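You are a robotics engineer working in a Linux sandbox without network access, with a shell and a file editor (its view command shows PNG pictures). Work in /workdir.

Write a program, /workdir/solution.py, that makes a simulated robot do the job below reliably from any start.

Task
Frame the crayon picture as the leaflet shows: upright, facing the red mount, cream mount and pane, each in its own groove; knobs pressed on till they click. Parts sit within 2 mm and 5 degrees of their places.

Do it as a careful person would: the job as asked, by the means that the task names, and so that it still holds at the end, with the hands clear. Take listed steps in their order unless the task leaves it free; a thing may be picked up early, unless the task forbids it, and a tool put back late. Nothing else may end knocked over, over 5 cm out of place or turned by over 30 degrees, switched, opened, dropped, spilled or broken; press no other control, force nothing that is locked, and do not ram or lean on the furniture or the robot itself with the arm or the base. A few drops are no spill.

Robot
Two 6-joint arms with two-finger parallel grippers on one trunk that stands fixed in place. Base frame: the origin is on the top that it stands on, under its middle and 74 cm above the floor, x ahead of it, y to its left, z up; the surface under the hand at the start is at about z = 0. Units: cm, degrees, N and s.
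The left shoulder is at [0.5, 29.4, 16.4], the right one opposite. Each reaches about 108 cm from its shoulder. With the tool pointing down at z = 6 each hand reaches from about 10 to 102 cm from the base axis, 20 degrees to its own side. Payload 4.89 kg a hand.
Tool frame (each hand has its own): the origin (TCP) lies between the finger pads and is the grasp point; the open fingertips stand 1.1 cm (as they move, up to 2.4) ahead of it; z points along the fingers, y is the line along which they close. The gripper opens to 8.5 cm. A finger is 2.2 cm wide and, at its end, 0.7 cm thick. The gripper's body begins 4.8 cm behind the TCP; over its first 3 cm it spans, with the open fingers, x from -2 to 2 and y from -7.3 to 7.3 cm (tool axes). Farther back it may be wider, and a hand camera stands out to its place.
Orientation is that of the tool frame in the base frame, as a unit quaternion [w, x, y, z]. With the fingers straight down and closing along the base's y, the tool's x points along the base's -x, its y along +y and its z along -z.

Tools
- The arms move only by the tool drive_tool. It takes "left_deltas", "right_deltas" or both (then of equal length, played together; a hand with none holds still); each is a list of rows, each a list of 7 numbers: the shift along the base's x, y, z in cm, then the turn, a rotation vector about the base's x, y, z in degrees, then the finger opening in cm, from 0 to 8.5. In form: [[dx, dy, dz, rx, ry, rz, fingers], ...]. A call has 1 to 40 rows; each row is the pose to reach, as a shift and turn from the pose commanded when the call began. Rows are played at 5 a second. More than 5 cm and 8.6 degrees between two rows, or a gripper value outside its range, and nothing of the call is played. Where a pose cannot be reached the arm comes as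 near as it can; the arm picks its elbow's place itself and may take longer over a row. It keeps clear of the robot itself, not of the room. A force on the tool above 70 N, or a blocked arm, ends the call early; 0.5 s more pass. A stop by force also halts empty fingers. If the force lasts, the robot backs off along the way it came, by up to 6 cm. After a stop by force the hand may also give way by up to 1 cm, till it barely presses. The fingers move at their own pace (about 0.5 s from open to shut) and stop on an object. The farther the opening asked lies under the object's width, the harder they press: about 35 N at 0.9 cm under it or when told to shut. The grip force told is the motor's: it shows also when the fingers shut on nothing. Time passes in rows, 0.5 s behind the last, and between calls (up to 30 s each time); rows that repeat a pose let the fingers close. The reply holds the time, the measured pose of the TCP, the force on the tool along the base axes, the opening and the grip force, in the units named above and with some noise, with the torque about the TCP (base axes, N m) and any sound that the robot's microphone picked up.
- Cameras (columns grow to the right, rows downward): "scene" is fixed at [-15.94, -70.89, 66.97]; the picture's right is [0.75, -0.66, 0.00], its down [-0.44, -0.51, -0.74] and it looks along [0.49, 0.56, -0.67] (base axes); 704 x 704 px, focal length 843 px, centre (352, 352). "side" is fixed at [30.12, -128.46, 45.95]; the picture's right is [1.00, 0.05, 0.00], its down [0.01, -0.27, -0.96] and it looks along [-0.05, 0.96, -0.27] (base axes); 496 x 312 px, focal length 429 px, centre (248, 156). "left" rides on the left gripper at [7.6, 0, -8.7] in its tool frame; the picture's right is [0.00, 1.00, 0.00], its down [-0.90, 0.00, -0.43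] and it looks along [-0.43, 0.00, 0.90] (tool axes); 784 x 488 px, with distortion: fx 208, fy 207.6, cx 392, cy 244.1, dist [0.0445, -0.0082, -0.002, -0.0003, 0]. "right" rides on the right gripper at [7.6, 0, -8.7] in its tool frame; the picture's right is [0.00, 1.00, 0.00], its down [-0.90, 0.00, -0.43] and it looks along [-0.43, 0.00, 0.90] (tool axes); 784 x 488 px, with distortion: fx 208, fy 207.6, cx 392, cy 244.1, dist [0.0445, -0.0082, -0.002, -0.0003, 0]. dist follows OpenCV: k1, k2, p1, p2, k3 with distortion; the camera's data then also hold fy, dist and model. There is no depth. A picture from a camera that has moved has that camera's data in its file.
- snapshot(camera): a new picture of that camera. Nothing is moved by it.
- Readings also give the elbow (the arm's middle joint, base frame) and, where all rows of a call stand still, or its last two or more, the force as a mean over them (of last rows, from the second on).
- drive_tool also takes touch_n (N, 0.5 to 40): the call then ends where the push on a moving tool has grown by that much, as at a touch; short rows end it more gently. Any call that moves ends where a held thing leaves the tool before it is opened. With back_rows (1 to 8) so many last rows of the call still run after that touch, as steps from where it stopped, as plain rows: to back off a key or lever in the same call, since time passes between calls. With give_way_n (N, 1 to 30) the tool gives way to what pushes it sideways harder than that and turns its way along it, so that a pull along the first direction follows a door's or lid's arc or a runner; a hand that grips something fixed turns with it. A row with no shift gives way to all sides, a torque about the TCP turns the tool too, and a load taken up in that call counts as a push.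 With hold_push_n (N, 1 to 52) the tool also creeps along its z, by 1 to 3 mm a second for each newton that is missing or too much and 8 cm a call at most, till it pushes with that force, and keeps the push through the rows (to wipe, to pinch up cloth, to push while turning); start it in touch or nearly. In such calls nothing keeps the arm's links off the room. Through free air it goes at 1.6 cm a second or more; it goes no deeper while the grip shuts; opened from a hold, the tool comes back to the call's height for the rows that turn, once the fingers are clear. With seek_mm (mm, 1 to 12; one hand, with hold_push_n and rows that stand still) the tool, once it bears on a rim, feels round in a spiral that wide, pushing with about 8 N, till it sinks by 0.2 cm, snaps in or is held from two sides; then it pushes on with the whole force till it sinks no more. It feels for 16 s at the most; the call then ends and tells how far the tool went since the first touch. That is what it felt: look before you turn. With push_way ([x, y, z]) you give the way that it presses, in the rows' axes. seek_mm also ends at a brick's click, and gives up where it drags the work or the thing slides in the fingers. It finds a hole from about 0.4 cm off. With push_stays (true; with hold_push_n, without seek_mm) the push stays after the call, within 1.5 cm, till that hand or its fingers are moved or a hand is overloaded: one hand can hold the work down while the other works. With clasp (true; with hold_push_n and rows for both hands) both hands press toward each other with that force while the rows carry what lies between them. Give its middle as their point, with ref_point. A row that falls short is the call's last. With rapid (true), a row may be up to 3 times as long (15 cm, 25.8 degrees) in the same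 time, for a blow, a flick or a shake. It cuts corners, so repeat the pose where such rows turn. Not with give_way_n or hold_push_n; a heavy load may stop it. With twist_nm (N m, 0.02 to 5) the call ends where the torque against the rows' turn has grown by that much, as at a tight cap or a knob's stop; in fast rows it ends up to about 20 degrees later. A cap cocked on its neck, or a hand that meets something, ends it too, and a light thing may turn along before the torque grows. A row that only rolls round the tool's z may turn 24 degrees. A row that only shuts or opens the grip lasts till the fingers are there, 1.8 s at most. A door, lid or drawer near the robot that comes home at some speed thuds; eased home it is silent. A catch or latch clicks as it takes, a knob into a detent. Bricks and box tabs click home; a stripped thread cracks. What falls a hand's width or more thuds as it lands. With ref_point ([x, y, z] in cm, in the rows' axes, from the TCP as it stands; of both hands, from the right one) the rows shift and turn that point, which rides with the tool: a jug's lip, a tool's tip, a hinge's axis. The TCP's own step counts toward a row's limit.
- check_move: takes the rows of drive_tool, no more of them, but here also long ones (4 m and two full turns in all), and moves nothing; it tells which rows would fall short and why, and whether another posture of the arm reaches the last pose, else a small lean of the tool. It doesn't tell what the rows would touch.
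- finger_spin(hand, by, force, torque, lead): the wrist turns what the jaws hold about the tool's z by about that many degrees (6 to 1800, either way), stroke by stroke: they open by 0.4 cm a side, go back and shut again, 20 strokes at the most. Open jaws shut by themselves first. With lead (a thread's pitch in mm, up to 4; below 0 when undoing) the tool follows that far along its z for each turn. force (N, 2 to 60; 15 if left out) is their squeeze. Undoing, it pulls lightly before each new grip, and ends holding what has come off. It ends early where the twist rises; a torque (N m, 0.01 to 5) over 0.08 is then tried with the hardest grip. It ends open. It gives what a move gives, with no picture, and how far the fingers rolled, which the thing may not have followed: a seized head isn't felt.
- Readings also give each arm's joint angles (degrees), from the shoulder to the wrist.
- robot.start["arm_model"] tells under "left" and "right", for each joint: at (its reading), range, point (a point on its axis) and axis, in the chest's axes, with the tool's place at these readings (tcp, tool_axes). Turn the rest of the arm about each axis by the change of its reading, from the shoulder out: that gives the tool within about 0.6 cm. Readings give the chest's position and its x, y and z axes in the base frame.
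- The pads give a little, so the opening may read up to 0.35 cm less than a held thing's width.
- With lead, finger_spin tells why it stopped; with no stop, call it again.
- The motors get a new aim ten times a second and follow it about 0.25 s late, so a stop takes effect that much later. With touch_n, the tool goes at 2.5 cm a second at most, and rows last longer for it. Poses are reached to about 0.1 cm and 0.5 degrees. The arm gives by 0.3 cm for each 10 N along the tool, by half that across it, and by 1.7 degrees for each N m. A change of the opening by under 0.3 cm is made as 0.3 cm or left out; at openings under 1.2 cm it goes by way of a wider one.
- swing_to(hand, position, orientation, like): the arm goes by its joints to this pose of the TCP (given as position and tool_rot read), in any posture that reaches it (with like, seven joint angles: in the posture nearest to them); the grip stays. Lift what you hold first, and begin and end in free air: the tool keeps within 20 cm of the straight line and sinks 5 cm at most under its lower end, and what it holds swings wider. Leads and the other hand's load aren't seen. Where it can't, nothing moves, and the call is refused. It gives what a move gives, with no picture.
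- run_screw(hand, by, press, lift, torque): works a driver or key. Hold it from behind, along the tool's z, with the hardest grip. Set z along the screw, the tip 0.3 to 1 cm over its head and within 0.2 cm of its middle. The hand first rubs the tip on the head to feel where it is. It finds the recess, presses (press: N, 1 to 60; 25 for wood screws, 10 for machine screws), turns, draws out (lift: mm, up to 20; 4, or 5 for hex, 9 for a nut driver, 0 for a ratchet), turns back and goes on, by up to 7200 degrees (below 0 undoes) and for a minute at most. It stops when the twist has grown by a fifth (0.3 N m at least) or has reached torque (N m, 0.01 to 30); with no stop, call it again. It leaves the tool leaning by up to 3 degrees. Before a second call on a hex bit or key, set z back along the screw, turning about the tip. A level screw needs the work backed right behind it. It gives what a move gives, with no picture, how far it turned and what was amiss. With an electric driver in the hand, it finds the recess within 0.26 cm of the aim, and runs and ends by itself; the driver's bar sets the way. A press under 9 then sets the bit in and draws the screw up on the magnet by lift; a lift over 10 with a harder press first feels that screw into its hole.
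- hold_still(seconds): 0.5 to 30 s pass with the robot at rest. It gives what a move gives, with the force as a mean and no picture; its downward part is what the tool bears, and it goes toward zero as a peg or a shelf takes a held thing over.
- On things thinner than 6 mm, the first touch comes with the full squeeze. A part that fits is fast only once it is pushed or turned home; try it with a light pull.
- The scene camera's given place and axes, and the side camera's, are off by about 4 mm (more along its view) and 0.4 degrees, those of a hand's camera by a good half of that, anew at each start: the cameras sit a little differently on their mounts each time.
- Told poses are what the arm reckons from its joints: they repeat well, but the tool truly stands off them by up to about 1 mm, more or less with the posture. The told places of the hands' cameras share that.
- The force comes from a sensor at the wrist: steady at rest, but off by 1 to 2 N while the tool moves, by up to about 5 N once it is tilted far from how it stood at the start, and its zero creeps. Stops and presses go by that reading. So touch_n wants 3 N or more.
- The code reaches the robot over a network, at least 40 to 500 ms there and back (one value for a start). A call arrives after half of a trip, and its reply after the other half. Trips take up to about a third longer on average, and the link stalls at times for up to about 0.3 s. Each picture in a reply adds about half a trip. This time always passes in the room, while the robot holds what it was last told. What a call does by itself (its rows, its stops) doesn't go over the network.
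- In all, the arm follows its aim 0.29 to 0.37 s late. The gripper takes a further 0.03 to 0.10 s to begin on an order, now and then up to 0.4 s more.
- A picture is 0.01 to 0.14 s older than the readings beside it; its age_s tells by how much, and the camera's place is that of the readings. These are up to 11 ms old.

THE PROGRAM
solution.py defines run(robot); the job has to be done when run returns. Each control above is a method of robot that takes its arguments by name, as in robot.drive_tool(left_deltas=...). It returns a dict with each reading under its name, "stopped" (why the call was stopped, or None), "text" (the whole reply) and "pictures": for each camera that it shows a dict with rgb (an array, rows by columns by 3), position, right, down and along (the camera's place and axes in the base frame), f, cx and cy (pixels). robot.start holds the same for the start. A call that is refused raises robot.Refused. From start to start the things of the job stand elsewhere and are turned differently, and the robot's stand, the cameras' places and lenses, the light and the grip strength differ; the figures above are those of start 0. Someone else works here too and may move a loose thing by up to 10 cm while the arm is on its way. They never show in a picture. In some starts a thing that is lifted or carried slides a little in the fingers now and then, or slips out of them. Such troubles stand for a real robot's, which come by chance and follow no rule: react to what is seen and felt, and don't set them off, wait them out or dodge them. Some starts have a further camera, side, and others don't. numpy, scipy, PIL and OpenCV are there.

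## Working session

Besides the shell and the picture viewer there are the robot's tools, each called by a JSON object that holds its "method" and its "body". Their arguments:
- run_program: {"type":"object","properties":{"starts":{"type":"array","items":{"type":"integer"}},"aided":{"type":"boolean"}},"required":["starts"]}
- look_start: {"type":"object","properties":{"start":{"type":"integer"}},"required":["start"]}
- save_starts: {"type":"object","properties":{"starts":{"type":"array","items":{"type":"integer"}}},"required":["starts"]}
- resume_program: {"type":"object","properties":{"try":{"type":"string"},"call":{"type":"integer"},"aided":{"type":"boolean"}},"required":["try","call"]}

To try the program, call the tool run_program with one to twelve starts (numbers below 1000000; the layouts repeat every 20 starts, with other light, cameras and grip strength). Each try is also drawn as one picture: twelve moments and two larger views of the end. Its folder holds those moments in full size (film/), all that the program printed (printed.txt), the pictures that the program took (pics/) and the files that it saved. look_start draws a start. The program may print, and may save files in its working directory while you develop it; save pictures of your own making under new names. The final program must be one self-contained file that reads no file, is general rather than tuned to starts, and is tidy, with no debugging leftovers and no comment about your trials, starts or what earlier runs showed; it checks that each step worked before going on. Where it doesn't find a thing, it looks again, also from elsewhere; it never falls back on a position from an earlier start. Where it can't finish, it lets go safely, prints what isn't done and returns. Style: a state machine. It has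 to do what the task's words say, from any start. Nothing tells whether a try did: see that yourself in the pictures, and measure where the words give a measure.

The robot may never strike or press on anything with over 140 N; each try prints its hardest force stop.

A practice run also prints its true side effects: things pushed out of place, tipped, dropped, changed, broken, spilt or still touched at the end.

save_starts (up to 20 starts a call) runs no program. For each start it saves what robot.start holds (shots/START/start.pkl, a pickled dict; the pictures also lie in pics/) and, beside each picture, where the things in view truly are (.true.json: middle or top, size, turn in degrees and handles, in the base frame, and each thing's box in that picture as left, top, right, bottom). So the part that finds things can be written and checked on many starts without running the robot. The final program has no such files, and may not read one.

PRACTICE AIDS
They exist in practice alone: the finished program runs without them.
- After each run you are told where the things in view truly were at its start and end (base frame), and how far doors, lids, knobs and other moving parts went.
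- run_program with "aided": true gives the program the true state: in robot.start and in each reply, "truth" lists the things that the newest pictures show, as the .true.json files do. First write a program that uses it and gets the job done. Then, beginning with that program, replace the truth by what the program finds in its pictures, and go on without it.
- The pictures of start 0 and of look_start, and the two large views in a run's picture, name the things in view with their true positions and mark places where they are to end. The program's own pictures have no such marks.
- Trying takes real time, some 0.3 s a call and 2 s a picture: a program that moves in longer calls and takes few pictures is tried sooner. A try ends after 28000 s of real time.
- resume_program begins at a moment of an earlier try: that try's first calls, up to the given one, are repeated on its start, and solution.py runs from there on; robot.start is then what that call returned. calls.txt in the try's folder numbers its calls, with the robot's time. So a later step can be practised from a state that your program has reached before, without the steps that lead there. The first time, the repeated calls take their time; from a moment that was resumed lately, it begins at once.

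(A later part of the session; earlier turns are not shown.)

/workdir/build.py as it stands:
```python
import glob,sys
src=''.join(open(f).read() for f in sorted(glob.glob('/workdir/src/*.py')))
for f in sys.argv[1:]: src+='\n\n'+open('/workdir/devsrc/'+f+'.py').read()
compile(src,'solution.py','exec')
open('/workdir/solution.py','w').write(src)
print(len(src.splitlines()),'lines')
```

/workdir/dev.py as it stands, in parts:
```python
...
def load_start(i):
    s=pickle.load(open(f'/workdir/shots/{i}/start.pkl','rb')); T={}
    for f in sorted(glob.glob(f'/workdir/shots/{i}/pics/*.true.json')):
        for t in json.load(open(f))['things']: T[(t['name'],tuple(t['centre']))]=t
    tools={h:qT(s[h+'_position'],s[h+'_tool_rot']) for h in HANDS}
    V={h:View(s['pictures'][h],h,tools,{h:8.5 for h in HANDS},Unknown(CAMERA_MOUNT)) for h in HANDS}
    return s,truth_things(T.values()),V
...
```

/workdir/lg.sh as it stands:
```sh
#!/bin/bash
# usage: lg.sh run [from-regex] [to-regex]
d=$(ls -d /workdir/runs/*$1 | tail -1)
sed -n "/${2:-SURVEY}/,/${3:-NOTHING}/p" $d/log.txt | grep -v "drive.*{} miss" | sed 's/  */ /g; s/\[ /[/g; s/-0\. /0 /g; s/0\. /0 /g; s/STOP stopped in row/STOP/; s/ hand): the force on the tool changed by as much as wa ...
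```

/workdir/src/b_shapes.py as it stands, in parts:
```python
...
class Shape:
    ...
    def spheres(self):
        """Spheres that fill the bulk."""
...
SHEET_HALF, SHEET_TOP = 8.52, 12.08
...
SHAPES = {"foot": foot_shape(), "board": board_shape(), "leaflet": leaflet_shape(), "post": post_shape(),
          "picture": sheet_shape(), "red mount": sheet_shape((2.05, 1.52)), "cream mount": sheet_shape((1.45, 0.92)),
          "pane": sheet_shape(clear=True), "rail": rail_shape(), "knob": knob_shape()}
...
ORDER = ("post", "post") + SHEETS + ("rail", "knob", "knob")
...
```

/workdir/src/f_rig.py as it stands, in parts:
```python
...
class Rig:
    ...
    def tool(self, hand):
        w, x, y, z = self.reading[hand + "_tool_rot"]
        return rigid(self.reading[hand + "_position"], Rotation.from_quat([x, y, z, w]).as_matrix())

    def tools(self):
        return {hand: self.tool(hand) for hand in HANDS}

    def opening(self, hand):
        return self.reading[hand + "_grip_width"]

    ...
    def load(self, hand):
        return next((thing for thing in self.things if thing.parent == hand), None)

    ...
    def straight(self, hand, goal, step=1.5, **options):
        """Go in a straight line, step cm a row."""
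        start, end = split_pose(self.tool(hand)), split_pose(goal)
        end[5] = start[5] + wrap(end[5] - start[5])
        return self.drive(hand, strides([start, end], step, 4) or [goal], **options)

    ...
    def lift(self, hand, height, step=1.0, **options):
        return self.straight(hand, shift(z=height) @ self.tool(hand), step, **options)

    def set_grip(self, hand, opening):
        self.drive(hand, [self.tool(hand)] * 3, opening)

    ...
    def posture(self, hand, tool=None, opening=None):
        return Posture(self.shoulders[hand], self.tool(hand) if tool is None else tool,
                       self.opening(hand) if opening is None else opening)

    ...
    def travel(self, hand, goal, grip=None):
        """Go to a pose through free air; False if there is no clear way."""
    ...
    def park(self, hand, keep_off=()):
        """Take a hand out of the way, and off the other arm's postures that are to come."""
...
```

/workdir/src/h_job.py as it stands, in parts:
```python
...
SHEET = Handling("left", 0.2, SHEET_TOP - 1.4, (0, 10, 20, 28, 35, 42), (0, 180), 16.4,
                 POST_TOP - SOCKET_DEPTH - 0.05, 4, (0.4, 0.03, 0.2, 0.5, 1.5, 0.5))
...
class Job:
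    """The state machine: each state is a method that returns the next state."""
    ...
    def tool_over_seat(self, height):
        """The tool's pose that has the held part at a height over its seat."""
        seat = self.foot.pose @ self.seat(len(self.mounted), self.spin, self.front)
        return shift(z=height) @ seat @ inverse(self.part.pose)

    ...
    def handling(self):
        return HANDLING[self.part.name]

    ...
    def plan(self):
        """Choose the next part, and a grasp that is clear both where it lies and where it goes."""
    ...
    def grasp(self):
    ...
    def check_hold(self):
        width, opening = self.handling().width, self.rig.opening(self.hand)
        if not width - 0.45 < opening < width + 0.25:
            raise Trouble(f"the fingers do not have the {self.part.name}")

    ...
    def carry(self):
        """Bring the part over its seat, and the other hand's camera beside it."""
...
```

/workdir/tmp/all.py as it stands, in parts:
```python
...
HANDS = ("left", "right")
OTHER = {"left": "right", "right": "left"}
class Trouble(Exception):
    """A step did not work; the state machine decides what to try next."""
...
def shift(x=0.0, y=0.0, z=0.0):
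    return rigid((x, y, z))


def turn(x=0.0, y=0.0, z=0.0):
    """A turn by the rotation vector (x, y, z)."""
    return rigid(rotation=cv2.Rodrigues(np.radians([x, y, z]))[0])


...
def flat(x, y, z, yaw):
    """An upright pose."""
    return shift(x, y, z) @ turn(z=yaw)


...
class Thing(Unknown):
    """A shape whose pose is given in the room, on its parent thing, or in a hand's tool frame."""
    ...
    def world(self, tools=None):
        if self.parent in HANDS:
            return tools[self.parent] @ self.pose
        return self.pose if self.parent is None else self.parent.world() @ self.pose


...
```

```bash
cd /workdir && python3 - <<'E'
import cv2,numpy as np
fs=['runs/014_start40/film/10_123s.png']
import glob
fs+=[sorted(glob.glob('runs/014_start42/film/*'))[-1],sorted(glob.glob('runs/013_start21/film/*'))[-1]]
for f in fs: print(f,cv2.imread(f).shape)
ims=[cv2.imread(f) for f in fs]
cv2.imwrite('tmp/a.png',np.hstack(ims))
E
tail -30 runs/013_start21/calls.txt | cut -c1-220; ./lg.sh 013_start21 | tail -12; ./lg.sh 012_start21 | tail -12
```

```text
runs/014_start40/film/10_123s.png (400, 640, 3)
runs/014_start42/film/11_423s.png (400, 640, 3)
runs/013_start21/film/11_413s.png (400, 640, 3)
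148 342.7 s drive_tool
149 346.6 s drive_tool
150 352.5 s drive_tool
151 354.0 s drive_tool
152 354.2 s snapshot
153 354.6 s snapshot
154 357.2 s drive_tool
155 358.6 s drive_tool
156 359.9 s drive_tool
157 363.9 s drive_tool
158 368.4 s drive_tool
159 375.9 s drive_tool
160 377.4 s drive_tool
161 379.3 s drive_tool
162 381.5 s drive_tool
163 381.8 s snapshot
164 382.2 s snapshot
165 388.6 s drive_tool
166 390.1 s drive_tool
167 393.0 s drive_tool
168 393.2 s snapshot
169 395.2 s drive_tool
170 397.9 s drive_tool
171 398.1 s snapshot
172 400.3 s drive_tool
173 402.6 s drive_tool
174 405.0 s drive_tool
175 406.8 s drive_tool
176 411.2 s drive_tool
177 412.7 s drive_tool
 381.5 == PLAN cream mount left call 164 cpu 29
 381.5 plan left pane grasp [0 0 13.09 0 0 180 ] spin 0 front 1
 381.5 == APPROACH pane left call 164 cpu 29
 393.0 fit#126 board [46] 0.92 moved [-0.02 0.04 0 0 0 0.01]
 393.0 fit#129 pane [46] 0.85 moved [-0.01 -0.24 0 -1.38 0 -0.06]
 397.9 drive left {'touch_n': 5} miss [-0.03 0 -0.02 -0.16 0.14 0.18] F [-0.5 0 0 ] open 2.59 
 397.9 == GRASP pane left call 171 cpu 30
 405.0 drive left {'touch_n': 15} rel [6.68 -28.26 -0.12 1.57 -0.98 -58.15] F [-0.7 -0.1 -1.3] open 0.20 
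 406.8 drive left {} rel [6.69 -28.23 2.43 1.57 -0.98 -58.15] F [-0.5 -0.1 -0.4] open 0.00 STOP 5 (left hand): the held thing left the tool; the commanded pose is now the 
 406.8 !! TROUBLE the pane did not come free
 406.8 == RECOVER pane left call 175 cpu 30
 406.8 == RETIRE pane left call 175 cpu 30
 369.1 drive left {'touch_n': 4} rel [0 0.04 11.5 0.2 0.24 -0.27] F [-0.2 0 -0.1] open 0.20 
 376.7 drive left {'touch_n': 4} rel [-0.01 0.06 1.84 0.16 0.35 -0.16] F [-0.1 0 -0.3] open 0.20 
 378.2 drive left {'touch_n': 4} rel [0 0.06 1.66 0.17 0.36 -0.27] F [-0.2 0 -0.1] open 0.20 
 378.2 == RELEASE cream mount left call 161 cpu 26
 380.1 drive left {} rel [0 0.06 1.65 0.17 0.36 -0.27] F [-0.3 -0.2 0.1] open 1.80 
 382.3 == VERIFY cream mount left call 163 cpu 26
 382.3 fit#113 foot [42, 43] 0.85 moved [-0.07 0.03 0.01 0 0 0.08]
 382.3 fit#116 cream mount [42, 43] 0.84 moved [0.04 0.06 -0.08 -0.19 -0.03 -0.38]
 382.3 == PLAN cream mount left call 165 cpu 27
 382.3 !! TROUBLE there is no clear grasp for the pane
 382.3 == RECOVER cream mount left call 165 cpu 27
 382.3 == RETIRE cream mount left call 165 cpu 27
```

View /workdir/tmp/a.png

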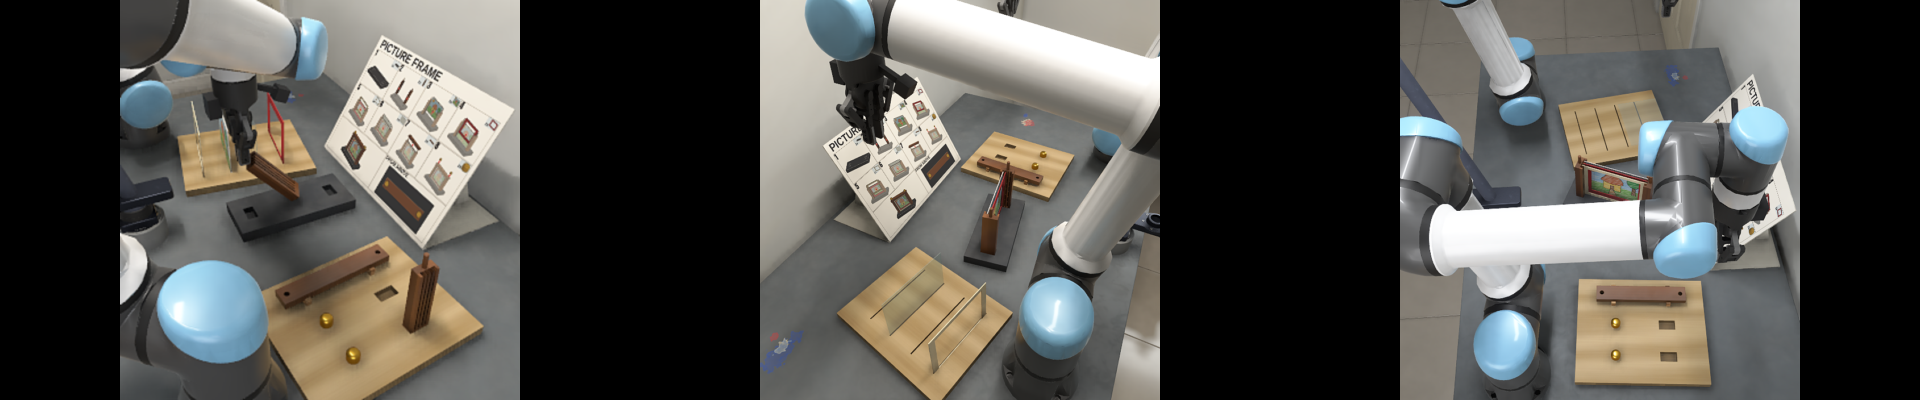

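```bash
cd /workdir && python3 - <<'E'
import json,glob
f=sorted(glob.glob('shots/1/pics/*.true.json'))[0]
d=json.load(open(f)); print(d.keys()); 
for t in d['things'][:14]: print({k:v for k,v in t.items() if k not in('box',)})
E
ls runs/014_start45/pics | wc -l; cat devsrc/probe.py | head -30
```

```text
dict_keys(['time_s', 'things'])
{'name': 'slate frame foot', 'centre': [31.3, 2.1, 1.3], 'size': [25.0, 11.0, 2.6], 'yaw': -24.0, 'tilt': 0, 'foot_top_z': [0.0, 2.6]}
{'name': 'grooved frame post', 'centre': [40.8, -33.3, 8.8], 'size': [2.0, 3.6, 16.4], 'yaw': -95.0, 'tilt': 0, 'foot_top_z': [0.6, 17.0]}
{'name': 'grooved frame post', 'centre': [40.2, -40.8, 8.8], 'size': [2.0, 3.6, 16.4], 'yaw': -95.0, 'tilt': 0, 'foot_top_z': [0.6, 17.0]}
{'name': 'frame top rail', 'centre': [35.4, -25.9, 3.3], 'size': [21.2, 3.6, 1.4], 'yaw': -5.0, 'tilt': 0, 'foot_top_z': [2.6, 4.0]}
{'name': 'mounted crayon picture', 'centre': [30.1, 28.8, 6.7], 'size': [17.1, 0.2, 12.1], 'yaw': -81.0, 'tilt': 2, 'foot_top_z': [0.6, 12.7]}
{'name': 'red window mount', 'centre': [42.4, 30.7, 6.6], 'size': [17.1, 0.2, 12.1], 'yaw': -81.0, 'tilt': 3, 'foot_top_z': [0.6, 12.7]}
{'name': 'cream window mount', 'centre': [24.0, 27.8, 6.6], 'size': [17.1, 0.2, 12.1], 'yaw': -81.0, 'tilt': 3, 'foot_top_z': [0.6, 12.7]}
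{'name': 'acrylic pane', 'centre': [36.2, 29.7, 6.6], 'size': [17.1, 0.2, 12.1], 'yaw': -81.0, 'tilt': 2, 'foot_top_z': [0.6, 12.7]}
{'name': 'brass frame knob', 'centre': [28.9, -32.3, 2.7], 'size': [2.2, 2.2, 1.7], 'yaw': -95.0, 'tilt': 0, 'foot_top_z': [1.8, 3.5]}
{'name': 'brass frame knob', 'centre': [28.2, -39.8, 2.7], 'size': [2.2, 2.2, 1.7], 'yaw': -95.0, 'tilt': 0, 'foot_top_z': [1.8, 3.5]}
{'name': 'picture frame leaflet', 'centre': [62.6, 1.7, 13.3], 'size': [42.0, 19.3, 26.5], 'yaw': -91.0, 'tilt': 0, 'foot_top_z': [0.0, 26.5]}
{'name': 'frame parts board', 'centre': [34.8, -33.8, 1.6], 'size': [25.0, 30.0, 3.2], 'yaw': -95.0, 'tilt': 0, 'foot_top_z': [0.0, 3.2]}
{'name': 'sheet board', 'centre': [34.1, 29.4, 0.9], 'size': [25.0, 30.0, 1.8], 'yaw': -81.0, 'tilt': 0, 'foot_top_z': [0.0, 1.8]}
152
np.set_printoptions(precision=3,suppress=True,linewidth=200)
def run(robot):
    rig=Rig(robot); h='right'; rig.grips[h]=0
    f=open('log.txt','w')
    rig.lift(h,6)
    def meas(): return rig.look(h).tools[h]
    C=meas(); rng=np.random.default_rng(0)
    def go(d,n=1):
        nonlocal C
        d=np.array(d,float)
        rig.reading=robot.drive_tool(right_deltas=[list(d*(i+1)/n)+[0] for i in range(n)]+[list(d)+[0]])
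        C=rigid(C[:3,3]+d[:3],turn(*d[3:])[:3,:3]@C[:3,:3]); M=meas()
        print(d,n,'err',M[:3,3]-C[:3,3],rotvec(M[:3,:3]@C[:3,:3].T),file=f)
    for i in range(5): go((0,0,0,0.15,0,0))
    for i in range(3): go((0,0,0,0,0.3,0))
    for i in range(4): go((0,0,0,*rng.normal(0,1.5,3)),2)
    for i in range(3): go((0,0,1*(-1)**i,0,0,0),3)
    for i in range(4): go((0,0,1*(-1)**i,0.1,0,0),3)
    for i in range(4): go((0.03,0,1*(-1)**i,0,0,0),3)
    for i in range(4): go((*rng.normal(0,1,3)*(1,1,0),0,0,0),3)
    for i in range(4): go((0,0,0,0,0,20*(-1)**i),4)
    for i in range(4): go((0,0,4*(-1)**i,0,0,0),12)
```

```bash
cd /workdir && python3 - <<'E'
import pickle,glob,json
tab={}
for i in range(20):
    T={}
    for f in sorted(glob.glob(f'shots/{i}/pics/*.true.json')):
        for t in json.load(open(f))['things']: T[(t['name'],tuple(t['centre']))]={k:t[k] for k in('name','centre','yaw','tilt','foot_top_z')}
    tab[i]=list(T.values()); print(i,len(T),end='; ')
open('devsrc/table.py','w').write('TAB='+repr(tab)+'\n')
E
cat > devsrc/stats.py <<'E'
np.set_printoptions(precision=1,suppress=True,linewidth=200)
def kind(n):
    for a,b in (('foot','foot'),('post','post'),('rail','rail'),('knob','knob'),('board','board'),('leaflet','leaflet'),('red','red mount'),('cream','cream mount'),('pane','pane'),('picture','picture')):
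        if a in n: return b
def truth_things(T):
    out=[]
    for t in T:
        n,c,y=kind(t['name']),t['centre'],t['yaw']; z=t['foot_top_z'][0]
        if n in('foot','board'): out.append(Thing(n,flat(c[0],c[1],0,y)))
        elif n in('post','rail','knob'): out.append(Thing(n,flat(c[0],c[1],z,y)))
        elif n=='leaflet': out.append(Thing('leaflet',flat(c[0],c[1],0,y+90)@shift(-9.65)))
        elif n: out.append(Thing(n,flat(*c,y)@turn(x=-t['tilt'])@shift(z=-6.04)))
    return out
def run(robot):
    job=Job(robot); rig=job.rig
    ft=[t for t in robot.start['truth'] if 'foot' in t['name'] or 'leaflet' in t['name'] or 'board' in t['name']]
    def d(T): return sum(min(np.linalg.norm(np.subtract(a['centre'],b['centre'])) for b in T if b['name']==a['name']) if any(b['name']==a['name'] for b in T) else 0 for a in ft)
    L=min(TAB,key=lambda i:d(TAB[i]))
    rig.things=truth_things(TAB[L]); job.foot=next(t for t in rig.things if t.name=='foot')
    SHEET.hold=SHEET_TOP-3.2
    def truth(hand,name):
        r=robot.snapshot(camera=hand); T=[t for t in r['truth'] if kind(t['name'])==name]
        return min(T,key=lambda t:np.linalg.norm(np.subtract(t['centre'],rig.tool(hand)[:3,3]))) if T else None
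    for h in HANDS: rig.lift(h,max(38-rig.tool(h)[2,3],0),4); rig.park(h)
    fakes=[Thing('post',job.seat(i,0,1),job.foot) for i in (0,1)]
    allp=list(rig.things); done=[]
    for idx in range(9):
      for attempt in range(2):
        try:
            job.mounted=(fakes+[None]*9)[:idx]; keep=rig.things
            rig.things=[t for t in allp if t not in done]
            job.plan(); rig.things=allp
            hand,part,H=job.hand,job.part,job.handling(); home=part.world(); G=job.grasp_on_part
            seat=job.foot.pose@job.seat(idx,job.spin,job.front)
            rig.park(OTHER[hand],[rig.posture(hand,p@G) for p in (home,seat)])
            over=max(b[1,2] for b in part.shape.bulk)-H.hold+2
            if not rig.travel(hand,shift(z=over)@home@G,H.width+2.4): raise Trouble('no way')
            if rig.straight(hand,home@G,1.0,touch_n=8): raise Trouble('touched')
            t0=rig.reading['time_s']; bad=None
            try:
                job.grasp()
                if not rig.travel(hand,job.tool_over_seat(H.hover)): raise Trouble('noway')
                job.check_hold()
                rig.reading=robot.hold_still(seconds=20); job.check_hold()
            except Trouble as e: bad=e
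            t=truth(hand,part.name); W=part.world(rig.tools()); mid=np.mean([part.shape.spheres()[:,:3].max(0),part.shape.spheres()[:,:3].min(0)],0)
            off=np.array(t['centre'])-carry(W,mid) if t else np.zeros(3)
            if bad or np.linalg.norm(off)>0.35 or t and t['tilt']>1:
                print(part.name,'dt %.1f'%(rig.reading['time_s']-t0),'BAD' if bad else 'SLID',str(bad)[:30],'open',rig.opening(hand),'part z %.1f'%W[2,3],'dist %.0f'%np.linalg.norm((W-home)[:2,3]),'off',off,t and (t['centre'],t['tilt']))
            if bad:
                part.parent=None; part.pose=home; rig.set_grip(hand,H.width+2.4); rig.lift(hand,10)
                t=truth(hand,part.name); print('   ->',t and (t['centre'],t['yaw'],t['tilt'],t['foot_top_z']))
                if t and np.linalg.norm(np.array(t['centre'])-carry(home,mid))<0.6 and attempt==0: continue
                done.append(part); break
            rig.travel(hand,shift(z=4.5)@home@G); rig.straight(hand,shift(z=-off[2])@home@G,0.5,touch_n=8)
            rig.set_grip(hand,H.width+2.0); part.parent=None; part.pose=home; rig.lift(hand,over+1); done.append(part)
            break
        except Trouble as e:
            print('skip',ORDER[idx],e); 
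            if job.part is not None and job.part.parent in HANDS: return
            done.append(job.part); break
E
python3 build.py table stats
```

```text
0 13; 1 13; 2 13; 3 13; 4 13; 5 13; 6 13; 7 13; 8 12; 9 12; 10 13; 11 13; 12 13; 13 12; 14 12; 15 12; 16 13; 17 12; 18 13; 19 13; 1506 lines
```

{"method": "run_program", "body": {"starts": [21,42,40,101], "aided": true}}

```text
start 21: the program ran to its end; ended at 464 s after 126 calls; force stops 0; side effects: none; picture: runs/015_start21/film.png
truly, at the start (base frame, cm): slate frame foot middle [31.3, 2.1, 1.3], turned -24.0 degrees; grooved frame post middle [40.8, -33.3, 8.8], turned -95.0 degrees; grooved frame post middle [40.2, -40.8, 8.8], turned -95.0 degrees; frame top rail middle [35.4, -25.9, 3.3], turned -5.0 degrees; mounted crayon picture middle [30.1, 28.8, 6.7], turned -81.0 degrees; red window mount middle [42.4, 30.7, 6.6], turned -81.0 degrees; cream window mount middle [24.0, 27.8, 6.6], turned -81.0 degrees; acrylic pane middle [36.2, 29.7, 6.6], turned -81.0 degrees; brass frame knob middle [28.9, -32.3, 2.7], turned -95.0 degrees; brass frame knob middle [28.2, -39.8, 2.7], turned -95.0 degrees; picture frame leaflet middle [62.6, 1.7, 13.3], turned -91.0 degrees; sheet board middle [34.1, 29.4, 0.9], turned -81.0 degrees; frame parts board middle [34.8, -33.8, 1.6], turned -95.0 degrees
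truly, at the end (base frame, cm): slate frame foot middle [31.3, 2.1, 1.3], turned -24.0 degrees; grooved frame post middle [40.8, -33.4, 8.8], turned -95.0 degrees; grooved frame post middle [40.2, -40.8, 8.8], turned -95.0 degrees; frame top rail middle [32.4, -6.4, 1.8], turned -22.0 degrees; mounted crayon picture middle [30.3, 25.9, 1.9], turned -81.0 degrees; red window mount middle [41.9, 30.5, 6.7], turned -81.0 degrees; cream window mount middle [23.4, 27.9, 6.6], turned -81.0 degrees; acrylic pane middle [36.3, 29.7, 6.6], turned -81.0 degrees; brass frame knob middle [28.8, -32.3, 2.7], turned -95.0 degrees; brass frame knob middle [28.3, -39.8, 2.7], turned -95.0 degrees; frame parts board middle [34.8, -33.8, 1.6], turned -95.0 degrees; sheet board middle [34.1, 29.4, 0.9], turned -81.0 degrees
post dt 36.8 SLID None open 3.6 part z 4.4 dist 39 off [-0.  -0.  -0.5] ([39.5, -1.6, 12.3], 0)
picture dt 11.5 BAD the left arm did not arrive (s open 0.0 part z 19.1 dist 6 off [ -0.3   2.8 -23.2] ([30.2, 25.9, 1.9], 90)
   -> ([30.2, 25.9, 1.9], -81.0, 90, [1.8, 2.0])
red mount dt 35.8 SLID None open 0.2 part z 19.0 dist 30 off [-0.   0.  -1.5] ([31.4, 2.5, 23.6], 0)
rail dt 11.1 BAD the right arm did not arrive ( open 0.0 part z 16.7 dist 22 off [  0.2  -2.5 -15.6] ([32.4, -6.4, 1.8], 90)
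   -> ([32.4, -6.4, 1.8], -22.0, 90, [0.0, 3.6])

start 42: the program ran to its end; ended at 577 s after 132 calls; force stops 0; side effects: none; picture: runs/015_start42/film.png
truly, at the start (base frame, cm): slate frame foot middle [28.4, 11.1, 1.3], turned 99.0 degrees; grooved frame post middle [39.8, -20.0, 8.8], turned -93.0 degrees; grooved frame post middle [39.4, -27.4, 8.8], turned -93.0 degrees; frame top rail middle [34.1, -12.7, 3.3], turned -3.0 degrees; mounted crayon picture middle [28.6, 42.9, 6.7], turned -103.0 degrees; red window mount middle [40.7, 40.2, 6.6], turned -103.0 degrees; cream window mount middle [22.6, 44.3, 6.6], turned -103.0 degrees; acrylic pane middle [34.6, 41.6, 6.6], turned -103.0 degrees; brass frame knob middle [27.8, -19.4, 2.7], turned -93.0 degrees; brass frame knob middle [27.4, -26.9, 2.7], turned -93.0 degrees; picture frame leaflet middle [61.7, 6.4, 13.3], turned -90.0 degrees; sheet board middle [32.5, 42.0, 0.9], turned -103.0 degrees; frame parts board middle [33.7, -20.7, 1.6], turned -93.0 degrees
truly, at the end (base frame, cm): slate frame foot middle [28.4, 11.1, 1.3], turned 99.0 degrees; grooved frame post middle [39.7, -20.0, 8.8], turned -93.0 degrees; grooved frame post middle [39.4, -27.4, 8.8], turned -93.0 degrees; frame top rail middle [34.2, -12.7, 3.3], turned -3.0 degrees; mounted crayon picture middle [28.6, 42.9, 6.6], turned -103.0 degrees; red window mount middle [40.7, 40.2, 6.6], turned -103.0 degrees; cream window mount middle [22.6, 44.3, 6.6], turned -103.0 degrees; acrylic pane middle [34.1, 41.6, 6.6], turned -103.0 degrees; brass frame knob middle [27.9, -19.4, 2.7], turned -94.0 degrees; brass frame knob middle [27.4, -26.9, 2.7], turned -93.0 degrees; frame parts board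 middle [33.7, -20.7, 1.6], turned -93.0 degrees; sheet board middle [32.5, 42.0, 0.9], turned -103.0 degrees; picture frame leaflet middle [61.7, 6.4, 13.3], turned -90.0 degrees
picture dt 38.3 SLID None open 0.2 part z 19.0 dist 32 off [ 0.   0.1 -0.5] ([29.5, 11.3, 24.5], 0)
cream mount dt 39.7 SLID None open 0.16 part z 19.0 dist 34 off [-0.   0.  -0.5] ([28.0, 11.1, 24.6], 1)
pane dt 38.4 SLID None open 0.2 part z 19.1 dist 32 off [ 0.   0.1 -0.6] ([27.4, 11.0, 24.5], 0)

start 40: the program ran to its end; ended at 118 s after 29 calls; force stops 0; side effects: none; picture: runs/015_start40/film.png
truly, at the start (base frame, cm): slate frame foot middle [29.9, -5.3, 1.3], turned -180.0 degrees; grooved frame post middle [35.1, -35.0, 8.8], turned -84.0 degrees; grooved frame post middle [35.9, -42.5, 8.8], turned -84.0 degrees; frame top rail middle [28.3, -28.7, 3.3], turned 6.0 degrees; mounted crayon picture middle [23.2, 19.8, 6.7], turned -98.0 degrees; red window mount middle [35.6, 18.1, 6.6], turned -98.0 degrees; cream window mount middle [17.1, 20.6, 6.6], turned -98.0 degrees; acrylic pane middle [29.4, 19.0, 6.6], turned -98.0 degrees; brass frame knob middle [23.1, -36.3, 2.7], turned -84.0 degrees; brass frame knob middle [23.9, -43.8, 2.7], turned -84.0 degrees; picture frame leaflet middle [57.1, -6.3, 13.3], turned -89.0 degrees; frame parts board middle [29.2, -36.7, 1.6], turned -84.0 degrees; sheet board middle [27.3, 19.2, 0.9], turned -98.0 degrees
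truly, at the end (base frame, cm): slate frame foot middle [29.9, -5.3, 1.3], turned -180.0 degrees; grooved frame post middle [35.0, -33.7, 8.8], turned -84.0 degrees; grooved frame post middle [35.5, -38.5, 8.3], turned -84.0 degrees; frame top rail middle [28.3, -28.7, 3.3], turned 6.0 degrees; mounted crayon picture middle [23.2, 19.8, 6.7], turned -98.0 degrees; red window mount middle [35.6, 18.1, 6.6], turned -98.0 degrees; cream window mount middle [17.1, 20.6, 6.6], turned -98.0 degrees; acrylic pane middle [29.4, 19.0, 6.6], turned -98.0 degrees; brass frame knob middle [23.1, -36.3, 2.7], turned -84.0 degrees; brass frame knob middle [23.9, -43.8, 2.7], turned -84.0 degrees; frame parts board middle [29.2, -36.7, 1.6], turned -84.0 degrees
post dt 36.8 SLID None open 3.61 part z 4.4 dist 40 off [-0.   0.  -1.7] ([20.9, -5.3, 11.1], 1)
skip post the right arm did not arrive (stopped in row 28 (right hand): the held thing left the tool; the commanded pose is now the measured one)

start 101: the program ran to its end; ended at 510 s after 130 calls; force stops 0; side effects: none; picture: runs/015_start101/film.png
truly, at the start (base frame, cm): slate frame foot middle [31.3, 2.1, 1.3], turned -24.0 degrees; grooved frame post middle [40.8, -33.3, 8.8], turned -95.0 degrees; grooved frame post middle [40.2, -40.8, 8.8], turned -95.0 degrees; frame top rail middle [35.4, -25.9, 3.3], turned -5.0 degrees; mounted crayon picture middle [30.1, 28.8, 6.7], turned -81.0 degrees; red window mount middle [42.4, 30.7, 6.6], turned -81.0 degrees; cream window mount middle [24.0, 27.8, 6.6], turned -81.0 degrees; acrylic pane middle [36.2, 29.7, 6.6], turned -81.0 degrees; brass frame knob middle [28.9, -32.3, 2.7], turned -95.0 degrees; brass frame knob middle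 [28.2, -39.8, 2.7], turned -95.0 degrees; picture frame leaflet middle [62.6, 1.7, 13.3], turned -91.0 degrees; frame parts board middle [34.8, -33.8, 1.6], turned -95.0 degrees; sheet board middle [34.1, 29.4, 0.9], turned -81.0 degrees
truly, at the end (base frame, cm): slate frame foot middle [31.3, 2.1, 1.3], turned -24.0 degrees; grooved frame post middle [40.8, -33.4, 8.8], turned -95.0 degrees; grooved frame post middle [40.2, -40.9, 8.8], turned -95.0 degrees; frame top rail middle [35.5, -25.9, 3.3], turned -5.0 degrees; mounted crayon picture middle [30.1, 28.7, 6.6], turned -81.0 degrees; red window mount middle [42.1, 30.6, 6.7], turned -81.0 degrees; cream window mount middle [23.5, 27.7, 6.6], turned -81.0 degrees; acrylic pane middle [36.2, 29.7, 6.6], turned -81.0 degrees; brass frame knob middle [28.9, -32.3, 2.7], turned -95.0 degrees; brass frame knob middle [28.3, -39.8, 2.7], turned -95.0 degrees; frame parts board middle [34.8, -33.8, 1.6], turned -95.0 degrees; sheet board middle [34.1, 29.4, 0.9], turned -81.0 degrees
```

```bash
cd /workdir && python3 - <<'E'
s=open('devsrc/stats.py').read()
s=s.replace("""            rig.travel(hand,shift(z=4.5)@home@G); rig.straight(hand,shift(z=-off[2])@home@G,0.5,touch_n=8)
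""","""            try:
                rig.travel(hand,shift(z=4.5-off[2])@home@G); job.check_hold()
            except Trouble as e:
                W=part.world(rig.tools()); part.parent=None; part.pose=home; rig.set_grip(hand,H.width+2.4); rig.lift(hand,10)
                t=truth(hand,part.name); print(part.name,'BACK z %.1f'%W[2,3],t and (t['centre'],t['yaw'],t['tilt'],t['foot_top_z'])); done.append(part); break
            rig.straight(hand,shift(z=-off[2])@home@G,0.5,touch_n=8)
""")
open('devsrc/stats.py','w').write(s)
E
python3 build.py table stats
```

```text
1511 lines
```

{"method": "run_program", "body": {"starts": [102,103,104,105,106,107,110,111], "aided": true}}

```text
start 102: the program ran to its end; ended at 548 s after 132 calls; force stops 0; side effects: none; picture: runs/016_start102/film.png
truly, at the start (base frame, cm): slate frame foot middle [28.4, 11.1, 1.3], turned 99.0 degrees; grooved frame post middle [39.8, -20.0, 8.8], turned -93.0 degrees; grooved frame post middle [39.4, -27.4, 8.8], turned -93.0 degrees; frame top rail middle [34.1, -12.7, 3.3], turned -3.0 degrees; mounted crayon picture middle [28.6, 42.9, 6.7], turned -103.0 degrees; red window mount middle [40.7, 40.2, 6.6], turned -103.0 degrees; cream window mount middle [22.6, 44.3, 6.6], turned -103.0 degrees; acrylic pane middle [34.6, 41.6, 6.6], turned -103.0 degrees; brass frame knob middle [27.8, -19.4, 2.7], turned -93.0 degrees; brass frame knob middle [27.4, -26.9, 2.7], turned -93.0 degrees; picture frame leaflet middle [61.7, 6.4, 13.3], turned -90.0 degrees; sheet board middle [32.5, 42.0, 0.9], turned -103.0 degrees; frame parts board middle [33.7, -20.7, 1.6], turned -93.0 degrees
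truly, at the end (base frame, cm): slate frame foot middle [28.4, 11.1, 1.3], turned 99.0 degrees; grooved frame post middle [39.9, -19.9, 8.8], turned -93.0 degrees; grooved frame post middle [39.4, -27.5, 8.8], turned -93.0 degrees; frame top rail middle [34.1, -12.7, 3.3], turned -3.0 degrees; mounted crayon picture middle [28.6, 43.0, 6.6], turned -103.0 degrees; red window mount middle [40.7, 40.1, 6.6], turned -103.0 degrees; cream window mount middle [22.6, 44.3, 6.6], turned -103.0 degrees; acrylic pane middle [34.6, 41.6, 6.6], turned -103.0 degrees; brass frame knob middle [27.8, -19.4, 2.7], turned -93.0 degrees; brass frame knob middle [27.4, -26.9, 2.7], turned -93.0 degrees; frame parts board middle [33.7, -20.7, 1.6], turned -93.0 degrees; sheet board middle [32.5, 42.0, 0.9], turned -103.0 degrees; picture frame leaflet middle [61.7, 6.4, 13.3], turned -90.0 degrees

start 103: the program ran to its end; ended at 400 s after 113 calls; force stops 0; side effects: frame knob0 is still touched; picture: runs/016_start103/film.png
truly, at the start (base frame, cm): slate frame foot middle [34.8, 0.0, 1.3], turned -92.0 degrees; grooved frame post middle [40.7, -37.6, 8.8], turned -82.0 degrees; grooved frame post middle [41.7, -45.0, 8.8], turned -82.0 degrees; frame top rail middle [33.8, -31.5, 3.3], turned 8.0 degrees; mounted crayon picture middle [28.4, 33.1, 6.7], turned -109.0 degrees; red window mount middle [40.2, 29.0, 6.6], turned -109.0 degrees; cream window mount middle [22.6, 35.1, 6.6], turned -109.0 degrees; acrylic pane middle [34.2, 31.0, 6.6], turned -109.0 degrees; brass frame knob middle [28.8, -39.2, 2.7], turned -82.0 degrees; brass frame knob middle [29.8, -46.6, 2.7], turned -82.0 degrees; picture frame leaflet middle [62.5, -2.5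, 13.3], turned -90.0 degrees; frame parts board middle [34.9, -39.4, 1.6], turned -82.0 degrees; sheet board middle [32.3, 31.7, 0.9], turned -109.0 degrees
truly, at the end (base frame, cm): slate frame foot middle [34.8, 0.0, 1.3], turned -92.0 degrees; grooved frame post middle [38.2, -37.8, 2.8], turned 78.0 degrees; grooved frame post middle [42.1, -49.3, 9.0], turned -86.0 degrees; frame top rail middle [32.3, -21.4, 0.7], turned 4.0 degrees; mounted crayon picture middle [28.5, 33.1, 6.6], turned -109.0 degrees; red window mount middle [40.2, 29.0, 6.6], turned -109.0 degrees; cream window mount middle [22.3, 35.2, 6.7], turned -109.0 degrees; acrylic pane middle [34.2, 31.0, 6.6], turned -109.0 degrees; brass frame knob middle [29.4, -41.1, 2.7], turned -86.0 degrees; brass frame knob middle [30.0, -48.6, 2.7], turned -86.0 degrees; frame parts board middle [35.5, -41.7, 1.6], turned -86.0 degrees; sheet board middle [32.3, 31.7, 0.9], turned -109.0 degrees
post dt 34.2 SLID None open 3.6 part z 4.4 dist 47 off [-0.1 -3.3 -0.5] ([35.0, 5.7, 12.3], 49)
post dt 4.1 BAD the fingers do not have the po open 0.0 part z 0.6 dist 0 off [ 0.3 -4.5 -0. ] ([42.0, -49.5, 9.0], 13)
   -> ([42.0, -49.5, 9.0], -86.0, 13, [0.7, 17.2])
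picture dt 7.8 BAD the picture did not come free open 0.0 part z 5.1 dist 0 off [ 0.  -0.  -4.5] ([28.4, 33.1, 6.7], 2)
   -> ([28.4, 33.1, 6.7], -109.0, 2, [0.6, 12.7])
cream mount dt 40.6 SLID None open 0.17 part z 19.1 dist 37 off [ 0.  -0.1 -0.7] ([34.5, -0.1, 24.4], 0)
skip rail touched
skip knob touched
skip knob touched

start 104: the program ran to its end; ended at 555 s after 140 calls; force stops 0; side effects: none; picture: runs/016_start104/film.png
truly, at the start (base frame, cm): slate frame foot middle [30.7, 11.5, 1.3], turned 87.0 degrees; grooved frame post middle [42.8, -28.5, 8.8], turned -81.0 degrees; grooved frame post middle [43.9, -35.9, 8.8], turned -81.0 degrees; frame top rail middle [35.8, -22.5, 3.3], turned 9.0 degrees; mounted crayon picture middle [29.1, 42.3, 6.7], turned -77.0 degrees; red window mount middle [41.3, 45.0, 6.6], turned -77.0 degrees; cream window mount middle [23.1, 41.0, 6.6], turned -77.0 degrees; acrylic pane middle [35.2, 43.7, 6.6], turned -77.0 degrees; brass frame knob middle [30.9, -30.3, 2.7], turned -81.0 degrees; brass frame knob middle [32.1, -37.8, 2.7], turned -81.0 degrees; picture frame leaflet middle [62.5, 7.4, 13.3], turned -92.0 degrees; sheet board middle [33.1, 43.2, 0.9], turned -77.0 degrees; frame parts board middle [37.0, -30.4, 1.6], turned -81.0 degrees
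truly, at the end (base frame, cm): slate frame foot middle [30.7, 11.5, 1.3], turned 87.0 degrees; grooved frame post middle [42.9, -28.6, 8.8], turned -81.0 degrees; grooved frame post middle [44.0, -36.0, 8.8], turned -81.0 degrees; frame top rail middle [35.8, -22.5, 3.3], turned 9.0 degrees; mounted crayon picture middle [29.3, 42.3, 7.2], turned -77.0 degrees; red window mount middle [41.3, 44.9, 6.6], turned -77.0 degrees; cream window mount middle [23.2, 40.9, 6.6], turned -77.0 degrees; acrylic pane middle [35.3, 43.6, 6.6], turned -77.0 degrees; brass frame knob middle [30.9, -30.3, 2.7], turned -82.0 degrees; brass frame knob middle [32.1, -37.7, 2.7], turned -81.0 degrees; frame parts board middle [37.0, -30.4, 1.6], turned -81.0 degrees; sheet board middle [33.1, 43.1, 0.9], turned -77.0 degrees; picture frame leaflet middle [62.5, 7.4, 13.3], turned -92.0 degrees

start 105: the program ran to its end; ended at 593 s after 151 calls; force stops 0; side effects: none; picture: runs/016_start105/film.png
truly, at the start (base frame, cm): slate frame foot middle [27.4, -3.4, 1.3], turned -99.0 degrees; grooved frame post middle [40.4, -33.1, 8.8], turned -96.0 degrees; grooved frame post middle [39.6, -40.5, 8.8], turned -96.0 degrees; frame top rail middle [35.1, -25.5, 3.3], turned -6.0 degrees; mounted crayon picture middle [30.6, 33.8, 6.7], turned -98.0 degrees; red window mount middle [42.9, 32.1, 6.6], turned -98.0 degrees; cream window mount middle [24.5, 34.7, 6.6], turned -98.0 degrees; acrylic pane middle [36.7, 33.0, 6.6], turned -98.0 degrees; brass frame knob middle [28.4, -31.8, 2.7], turned -96.0 degrees; brass frame knob middle [27.6, -39.3, 2.7], turned -96.0 degrees; sheet board middle [34.6, 33.3, 0.9], turned -98.0 degrees; picture frame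 leaflet middle [62.5, -2.5, 13.3], turned -90.0 degrees; frame parts board middle [34.3, -33.4, 1.6], turned -96.0 degrees
truly, at the end (base frame, cm): slate frame foot middle [27.4, -3.4, 1.3], turned -99.0 degrees; grooved frame post middle [40.3, -33.0, 8.8], turned -96.0 degrees; grooved frame post middle [39.6, -40.6, 8.8], turned -96.0 degrees; frame top rail middle [35.1, -25.4, 3.3], turned -6.0 degrees; mounted crayon picture middle [36.9, 33.1, 7.8], turned -98.0 degrees; red window mount middle [43.2, 32.1, 6.6], turned -98.0 degrees; cream window mount middle [24.7, 34.6, 6.7], turned -98.0 degrees; acrylic pane middle [37.1, 32.9, 6.6], turned -98.0 degrees; brass frame knob middle [28.5, -31.8, 2.7], turned -96.0 degrees; brass frame knob middle [27.7, -39.3, 2.7], turned -97.0 degrees; frame parts board middle [34.3, -33.4, 1.6], turned -96.0 degrees; sheet board middle [34.9, 33.2, 0.9], turned -98.0 degrees
pane dt 13.2 BAD the fingers do not have the pa open 1.58 part z 0.8 dist 0 off [ 0.7 -0.1  0. ] ([37.3, 32.9, 6.8], 4)
   -> ([37.2, 33.0, 6.6], -98.0, 3, [0.6, 12.7])

start 106: the program ran to its end; ended at 543 s after 142 calls; force stops 0; side effects: none; picture: runs/016_start106/film.png
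truly, at the start (base frame, cm): slate frame foot middle [39.2, 4.6, 1.3], turned -68.0 degrees; grooved frame post middle [43.7, -35.0, 8.8], turned -95.0 degrees; grooved frame post middle [43.1, -42.5, 8.8], turned -95.0 degrees; frame top rail middle [38.4, -27.5, 3.3], turned -5.0 degrees; mounted crayon picture middle [28.8, 38.2, 6.7], turned -74.0 degrees; red window mount middle [40.8, 41.7, 6.6], turned -74.0 degrees; cream window mount middle [22.9, 36.5, 6.6], turned -74.0 degrees; acrylic pane middle [34.8, 39.9, 6.6], turned -74.0 degrees; brass frame knob middle [31.8, -33.9, 2.7], turned -95.0 degrees; brass frame knob middle [31.1, -41.3, 2.7], turned -95.0 degrees; sheet board middle [32.8, 39.3, 0.9], turned -74.0 degrees; picture frame leaflet middle [62.0, 1.5, 13.3], turned -90.0 degrees; frame parts board middle [37.7, -35.4, 1.6], turned -95.0 degrees
truly, at the end (base frame, cm): slate frame foot middle [39.2, 4.6, 1.3], turned -68.0 degrees; grooved frame post middle [43.8, -34.9, 8.8], turned -95.0 degrees; grooved frame post middle [43.0, -42.5, 8.8], turned -95.0 degrees; frame top rail middle [38.3, -27.5, 3.3], turned -5.0 degrees; mounted crayon picture middle [28.9, 38.2, 6.6], turned -74.0 degrees; red window mount middle [40.8, 41.7, 6.6], turned -74.0 degrees; cream window mount middle [22.4, 36.3, 6.6], turned -74.0 degrees; acrylic pane middle [34.8, 40.0, 6.6], turned -74.0 degrees; brass frame knob middle [31.7, -33.9, 2.7], turned -95.0 degrees; brass frame knob middle [31.1, -41.3, 2.7], turned -95.0 degrees; frame parts board middle [37.7, -35.4, 1.6], turned -95.0 degrees; sheet board middle [32.8, 39.3, 0.9], turned -74.0 degrees

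start 107: the program ran to its end; ended at 519 s after 128 calls; force stops 0; side effects: none; picture: runs/016_start107/film.png
truly, at the start (base frame, cm): slate frame foot middle [35.4, 6.1, 1.3], turned -45.0 degrees; grooved frame post middle [40.4, -27.0, 8.8], turned -96.0 degrees; grooved frame post middle [39.7, -34.5, 8.8], turned -96.0 degrees; frame top rail middle [35.2, -19.5, 3.3], turned -6.0 degrees; mounted crayon picture middle [27.2, 39.3, 6.7], turned -80.0 degrees; red window mount middle [39.4, 41.6, 6.6], turned -80.0 degrees; cream window mount middle [21.2, 38.2, 6.6], turned -80.0 degrees; acrylic pane middle [33.3, 40.4, 6.6], turned -80.0 degrees; brass frame knob middle [28.5, -25.8, 2.7], turned -96.0 degrees; brass frame knob middle [27.7, -33.3, 2.7], turned -96.0 degrees; picture frame leaflet middle [60.8, 9.7, 13.3], turned -92.0 degrees; frame parts board middle [34.4, -27.4, 1.6], turned -96.0 degrees; sheet board middle [31.2, 40.0, 0.9], turned -80.0 degrees
truly, at the end (base frame, cm): slate frame foot middle [35.4, 6.1, 1.3], turned -45.0 degrees; grooved frame post middle [40.5, -27.1, 8.8], turned -96.0 degrees; grooved frame post middle [39.7, -34.5, 8.8], turned -96.0 degrees; frame top rail middle [35.1, -19.6, 3.3], turned -6.0 degrees; mounted crayon picture middle [26.7, 39.2, 6.6], turned -80.0 degrees; red window mount middle [39.1, 41.4, 6.7], turned -80.0 degrees; cream window mount middle [21.2, 38.2, 6.6], turned -80.0 degrees; acrylic pane middle [32.8, 40.3, 6.6], turned -80.0 degrees; brass frame knob middle [28.6, -25.8, 2.7], turned -96.0 degrees; brass frame knob middle [27.8, -33.3, 2.7], turned -96.0 degrees; frame parts board middle [34.4, -27.4, 1.6], turned -96.0 degrees; picture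 frame leaflet middle [60.8, 9.7, 13.3], turned -92.0 degrees; sheet board middle [31.2, 40.0, 0.9], turned -80.0 degrees
post dt 8.6 BAD the post did not come free open 0.79 part z 5.1 dist 0 off [-0.1 -0.1 -4.6] ([39.6, -34.5, 8.9], 0)
   -> ([39.6, -34.5, 8.8], -96.0, 0, [0.6, 17.0])
picture dt 37.9 SLID None open 0.2 part z 19.1 dist 34 off [ 0.  -0.  -0.9] ([36.2, 6.8, 24.3], 0)
skip cream mount no way

start 110: the program ran to its end; ended at 551 s after 130 calls; force stops 0; side effects: none; picture: runs/016_start110/film.png
truly, at the start (base frame, cm): slate frame foot middle [33.1, -2.3, 1.3], turned 146.0 degrees; grooved frame post middle [39.1, -31.8, 8.8], turned -90.0 degrees; grooved frame post middle [39.1, -39.3, 8.8], turned -90.0 degrees; frame top rail middle [33.2, -24.8, 3.3], turned 0.0 degrees; mounted crayon picture middle [29.7, 29.9, 6.7], turned -94.0 degrees; red window mount middle [42.2, 29.0, 6.6], turned -94.0 degrees; cream window mount middle [23.6, 30.3, 6.6], turned -94.0 degrees; acrylic pane middle [35.9, 29.4, 6.6], turned -94.0 degrees; brass frame knob middle [27.1, -31.8, 2.7], turned -90.0 degrees; brass frame knob middle [27.1, -39.3, 2.7], turned -90.0 degrees; picture frame leaflet middle [61.7, -8.2, 13.3], turned -94.0 degrees; sheet board middle [33.8, 29.6, 0.9], turned -94.0 degrees; frame parts board middle [33.1, -32.8, 1.6], turned -90.0 degrees
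truly, at the end (base frame, cm): slate frame foot middle [33.1, -2.3, 1.3], turned 146.0 degrees; grooved frame post middle [39.1, -31.9, 8.8], turned -90.0 degrees; grooved frame post middle [39.1, -39.4, 8.8], turned -90.0 degrees; frame top rail middle [33.3, -24.8, 3.3], turned 0.0 degrees; mounted crayon picture middle [29.8, 29.8, 6.6], turned -94.0 degrees; red window mount middle [42.1, 29.1, 6.7], turned -94.0 degrees; cream window mount middle [23.0, 30.4, 6.6], turned -94.0 degrees; acrylic pane middle [36.0, 29.4, 6.6], turned -94.0 degrees; brass frame knob middle [27.2, -31.7, 2.7], turned -90.0 degrees; brass frame knob middle [27.1, -39.3, 2.7], turned -90.0 degrees; frame parts board middle [33.1, -32.8, 1.6], turned -90.0 degrees; sheet board middle [33.8, 29.6, 0.9], turned -94.0 degrees
post dt 36.0 SLID None open 3.6 part z 4.4 dist 24 off [-0.1 -0.  -0.7] ([40.6, -7.4, 12.1], 0)
picture dt 37.4 SLID None open 0.2 part z 19.0 dist 32 off [ 0.   0.  -1.1] ([33.7, -1.4, 24.0], 0)
red mount dt 35.8 SLID None open 0.16 part z 19.1 dist 32 off [ 0.  -0.  -0.6] ([33.3, -2.0, 24.6], 0)
cream mount dt 38.0 SLID None open 0.16 part z 19.0 dist 34 off [-0.  -0.  -0.6] ([32.9, -2.6, 24.5], 0)

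start 111: the program ran to its end; ended at 494 s after 132 calls; force stops 0; side effects: none; picture: runs/016_start111/film.png
truly, at the start (base frame, cm): slate frame foot middle [32.1, -8.2, 1.3], turned -20.0 degrees; grooved frame post middle [40.0, -36.6, 8.8], turned -87.0 degrees; grooved frame post middle [40.4, -44.1, 8.8], turned -87.0 degrees; frame top rail middle [33.6, -29.9, 3.3], turned 3.0 degrees; mounted crayon picture middle [28.5, 30.7, 6.7], turned -76.0 degrees; red window mount middle [40.6, 33.8, 6.6], turned -76.0 degrees; cream window mount middle [22.6, 29.2, 6.6], turned -76.0 degrees; acrylic pane middle [34.5, 32.3, 6.6], turned -76.0 degrees; brass frame knob middle [28.0, -37.3, 2.7], turned -87.0 degrees; brass frame knob middle [28.4, -44.8, 2.7], turned -87.0 degrees; picture frame leaflet middle [61.6, -1.1, 13.3], turned -89.0 degrees; frame parts board middle [34.0, -37.9, 1.6], turned -87.0 degrees; sheet board middle [32.5, 31.8, 0.9], turned -76.0 degrees
truly, at the end (base frame, cm): slate frame foot middle [32.1, -8.2, 1.3], turned -20.0 degrees; grooved frame post middle [40.0, -36.5, 8.8], turned -87.0 degrees; grooved frame post middle [40.4, -44.0, 8.8], turned -87.0 degrees; frame top rail middle [33.6, -29.9, 3.3], turned 3.0 degrees; mounted crayon picture middle [28.6, 30.7, 6.6], turned -76.0 degrees; red window mount middle [40.6, 33.9, 6.6], turned -76.0 degrees; cream window mount middle [22.3, 29.1, 6.7], turned -76.0 degrees; acrylic pane middle [34.6, 32.3, 6.6], turned -76.0 degrees; brass frame knob middle [28.0, -37.3, 2.7], turned -87.0 degrees; brass frame knob middle [28.6, -44.8, 2.7], turned -87.0 degrees; frame parts board middle [34.0, -37.9, 1.6], turned -87.0 degrees; sheet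 board middle [32.5, 31.8, 0.9], turned -76.0 degrees
```

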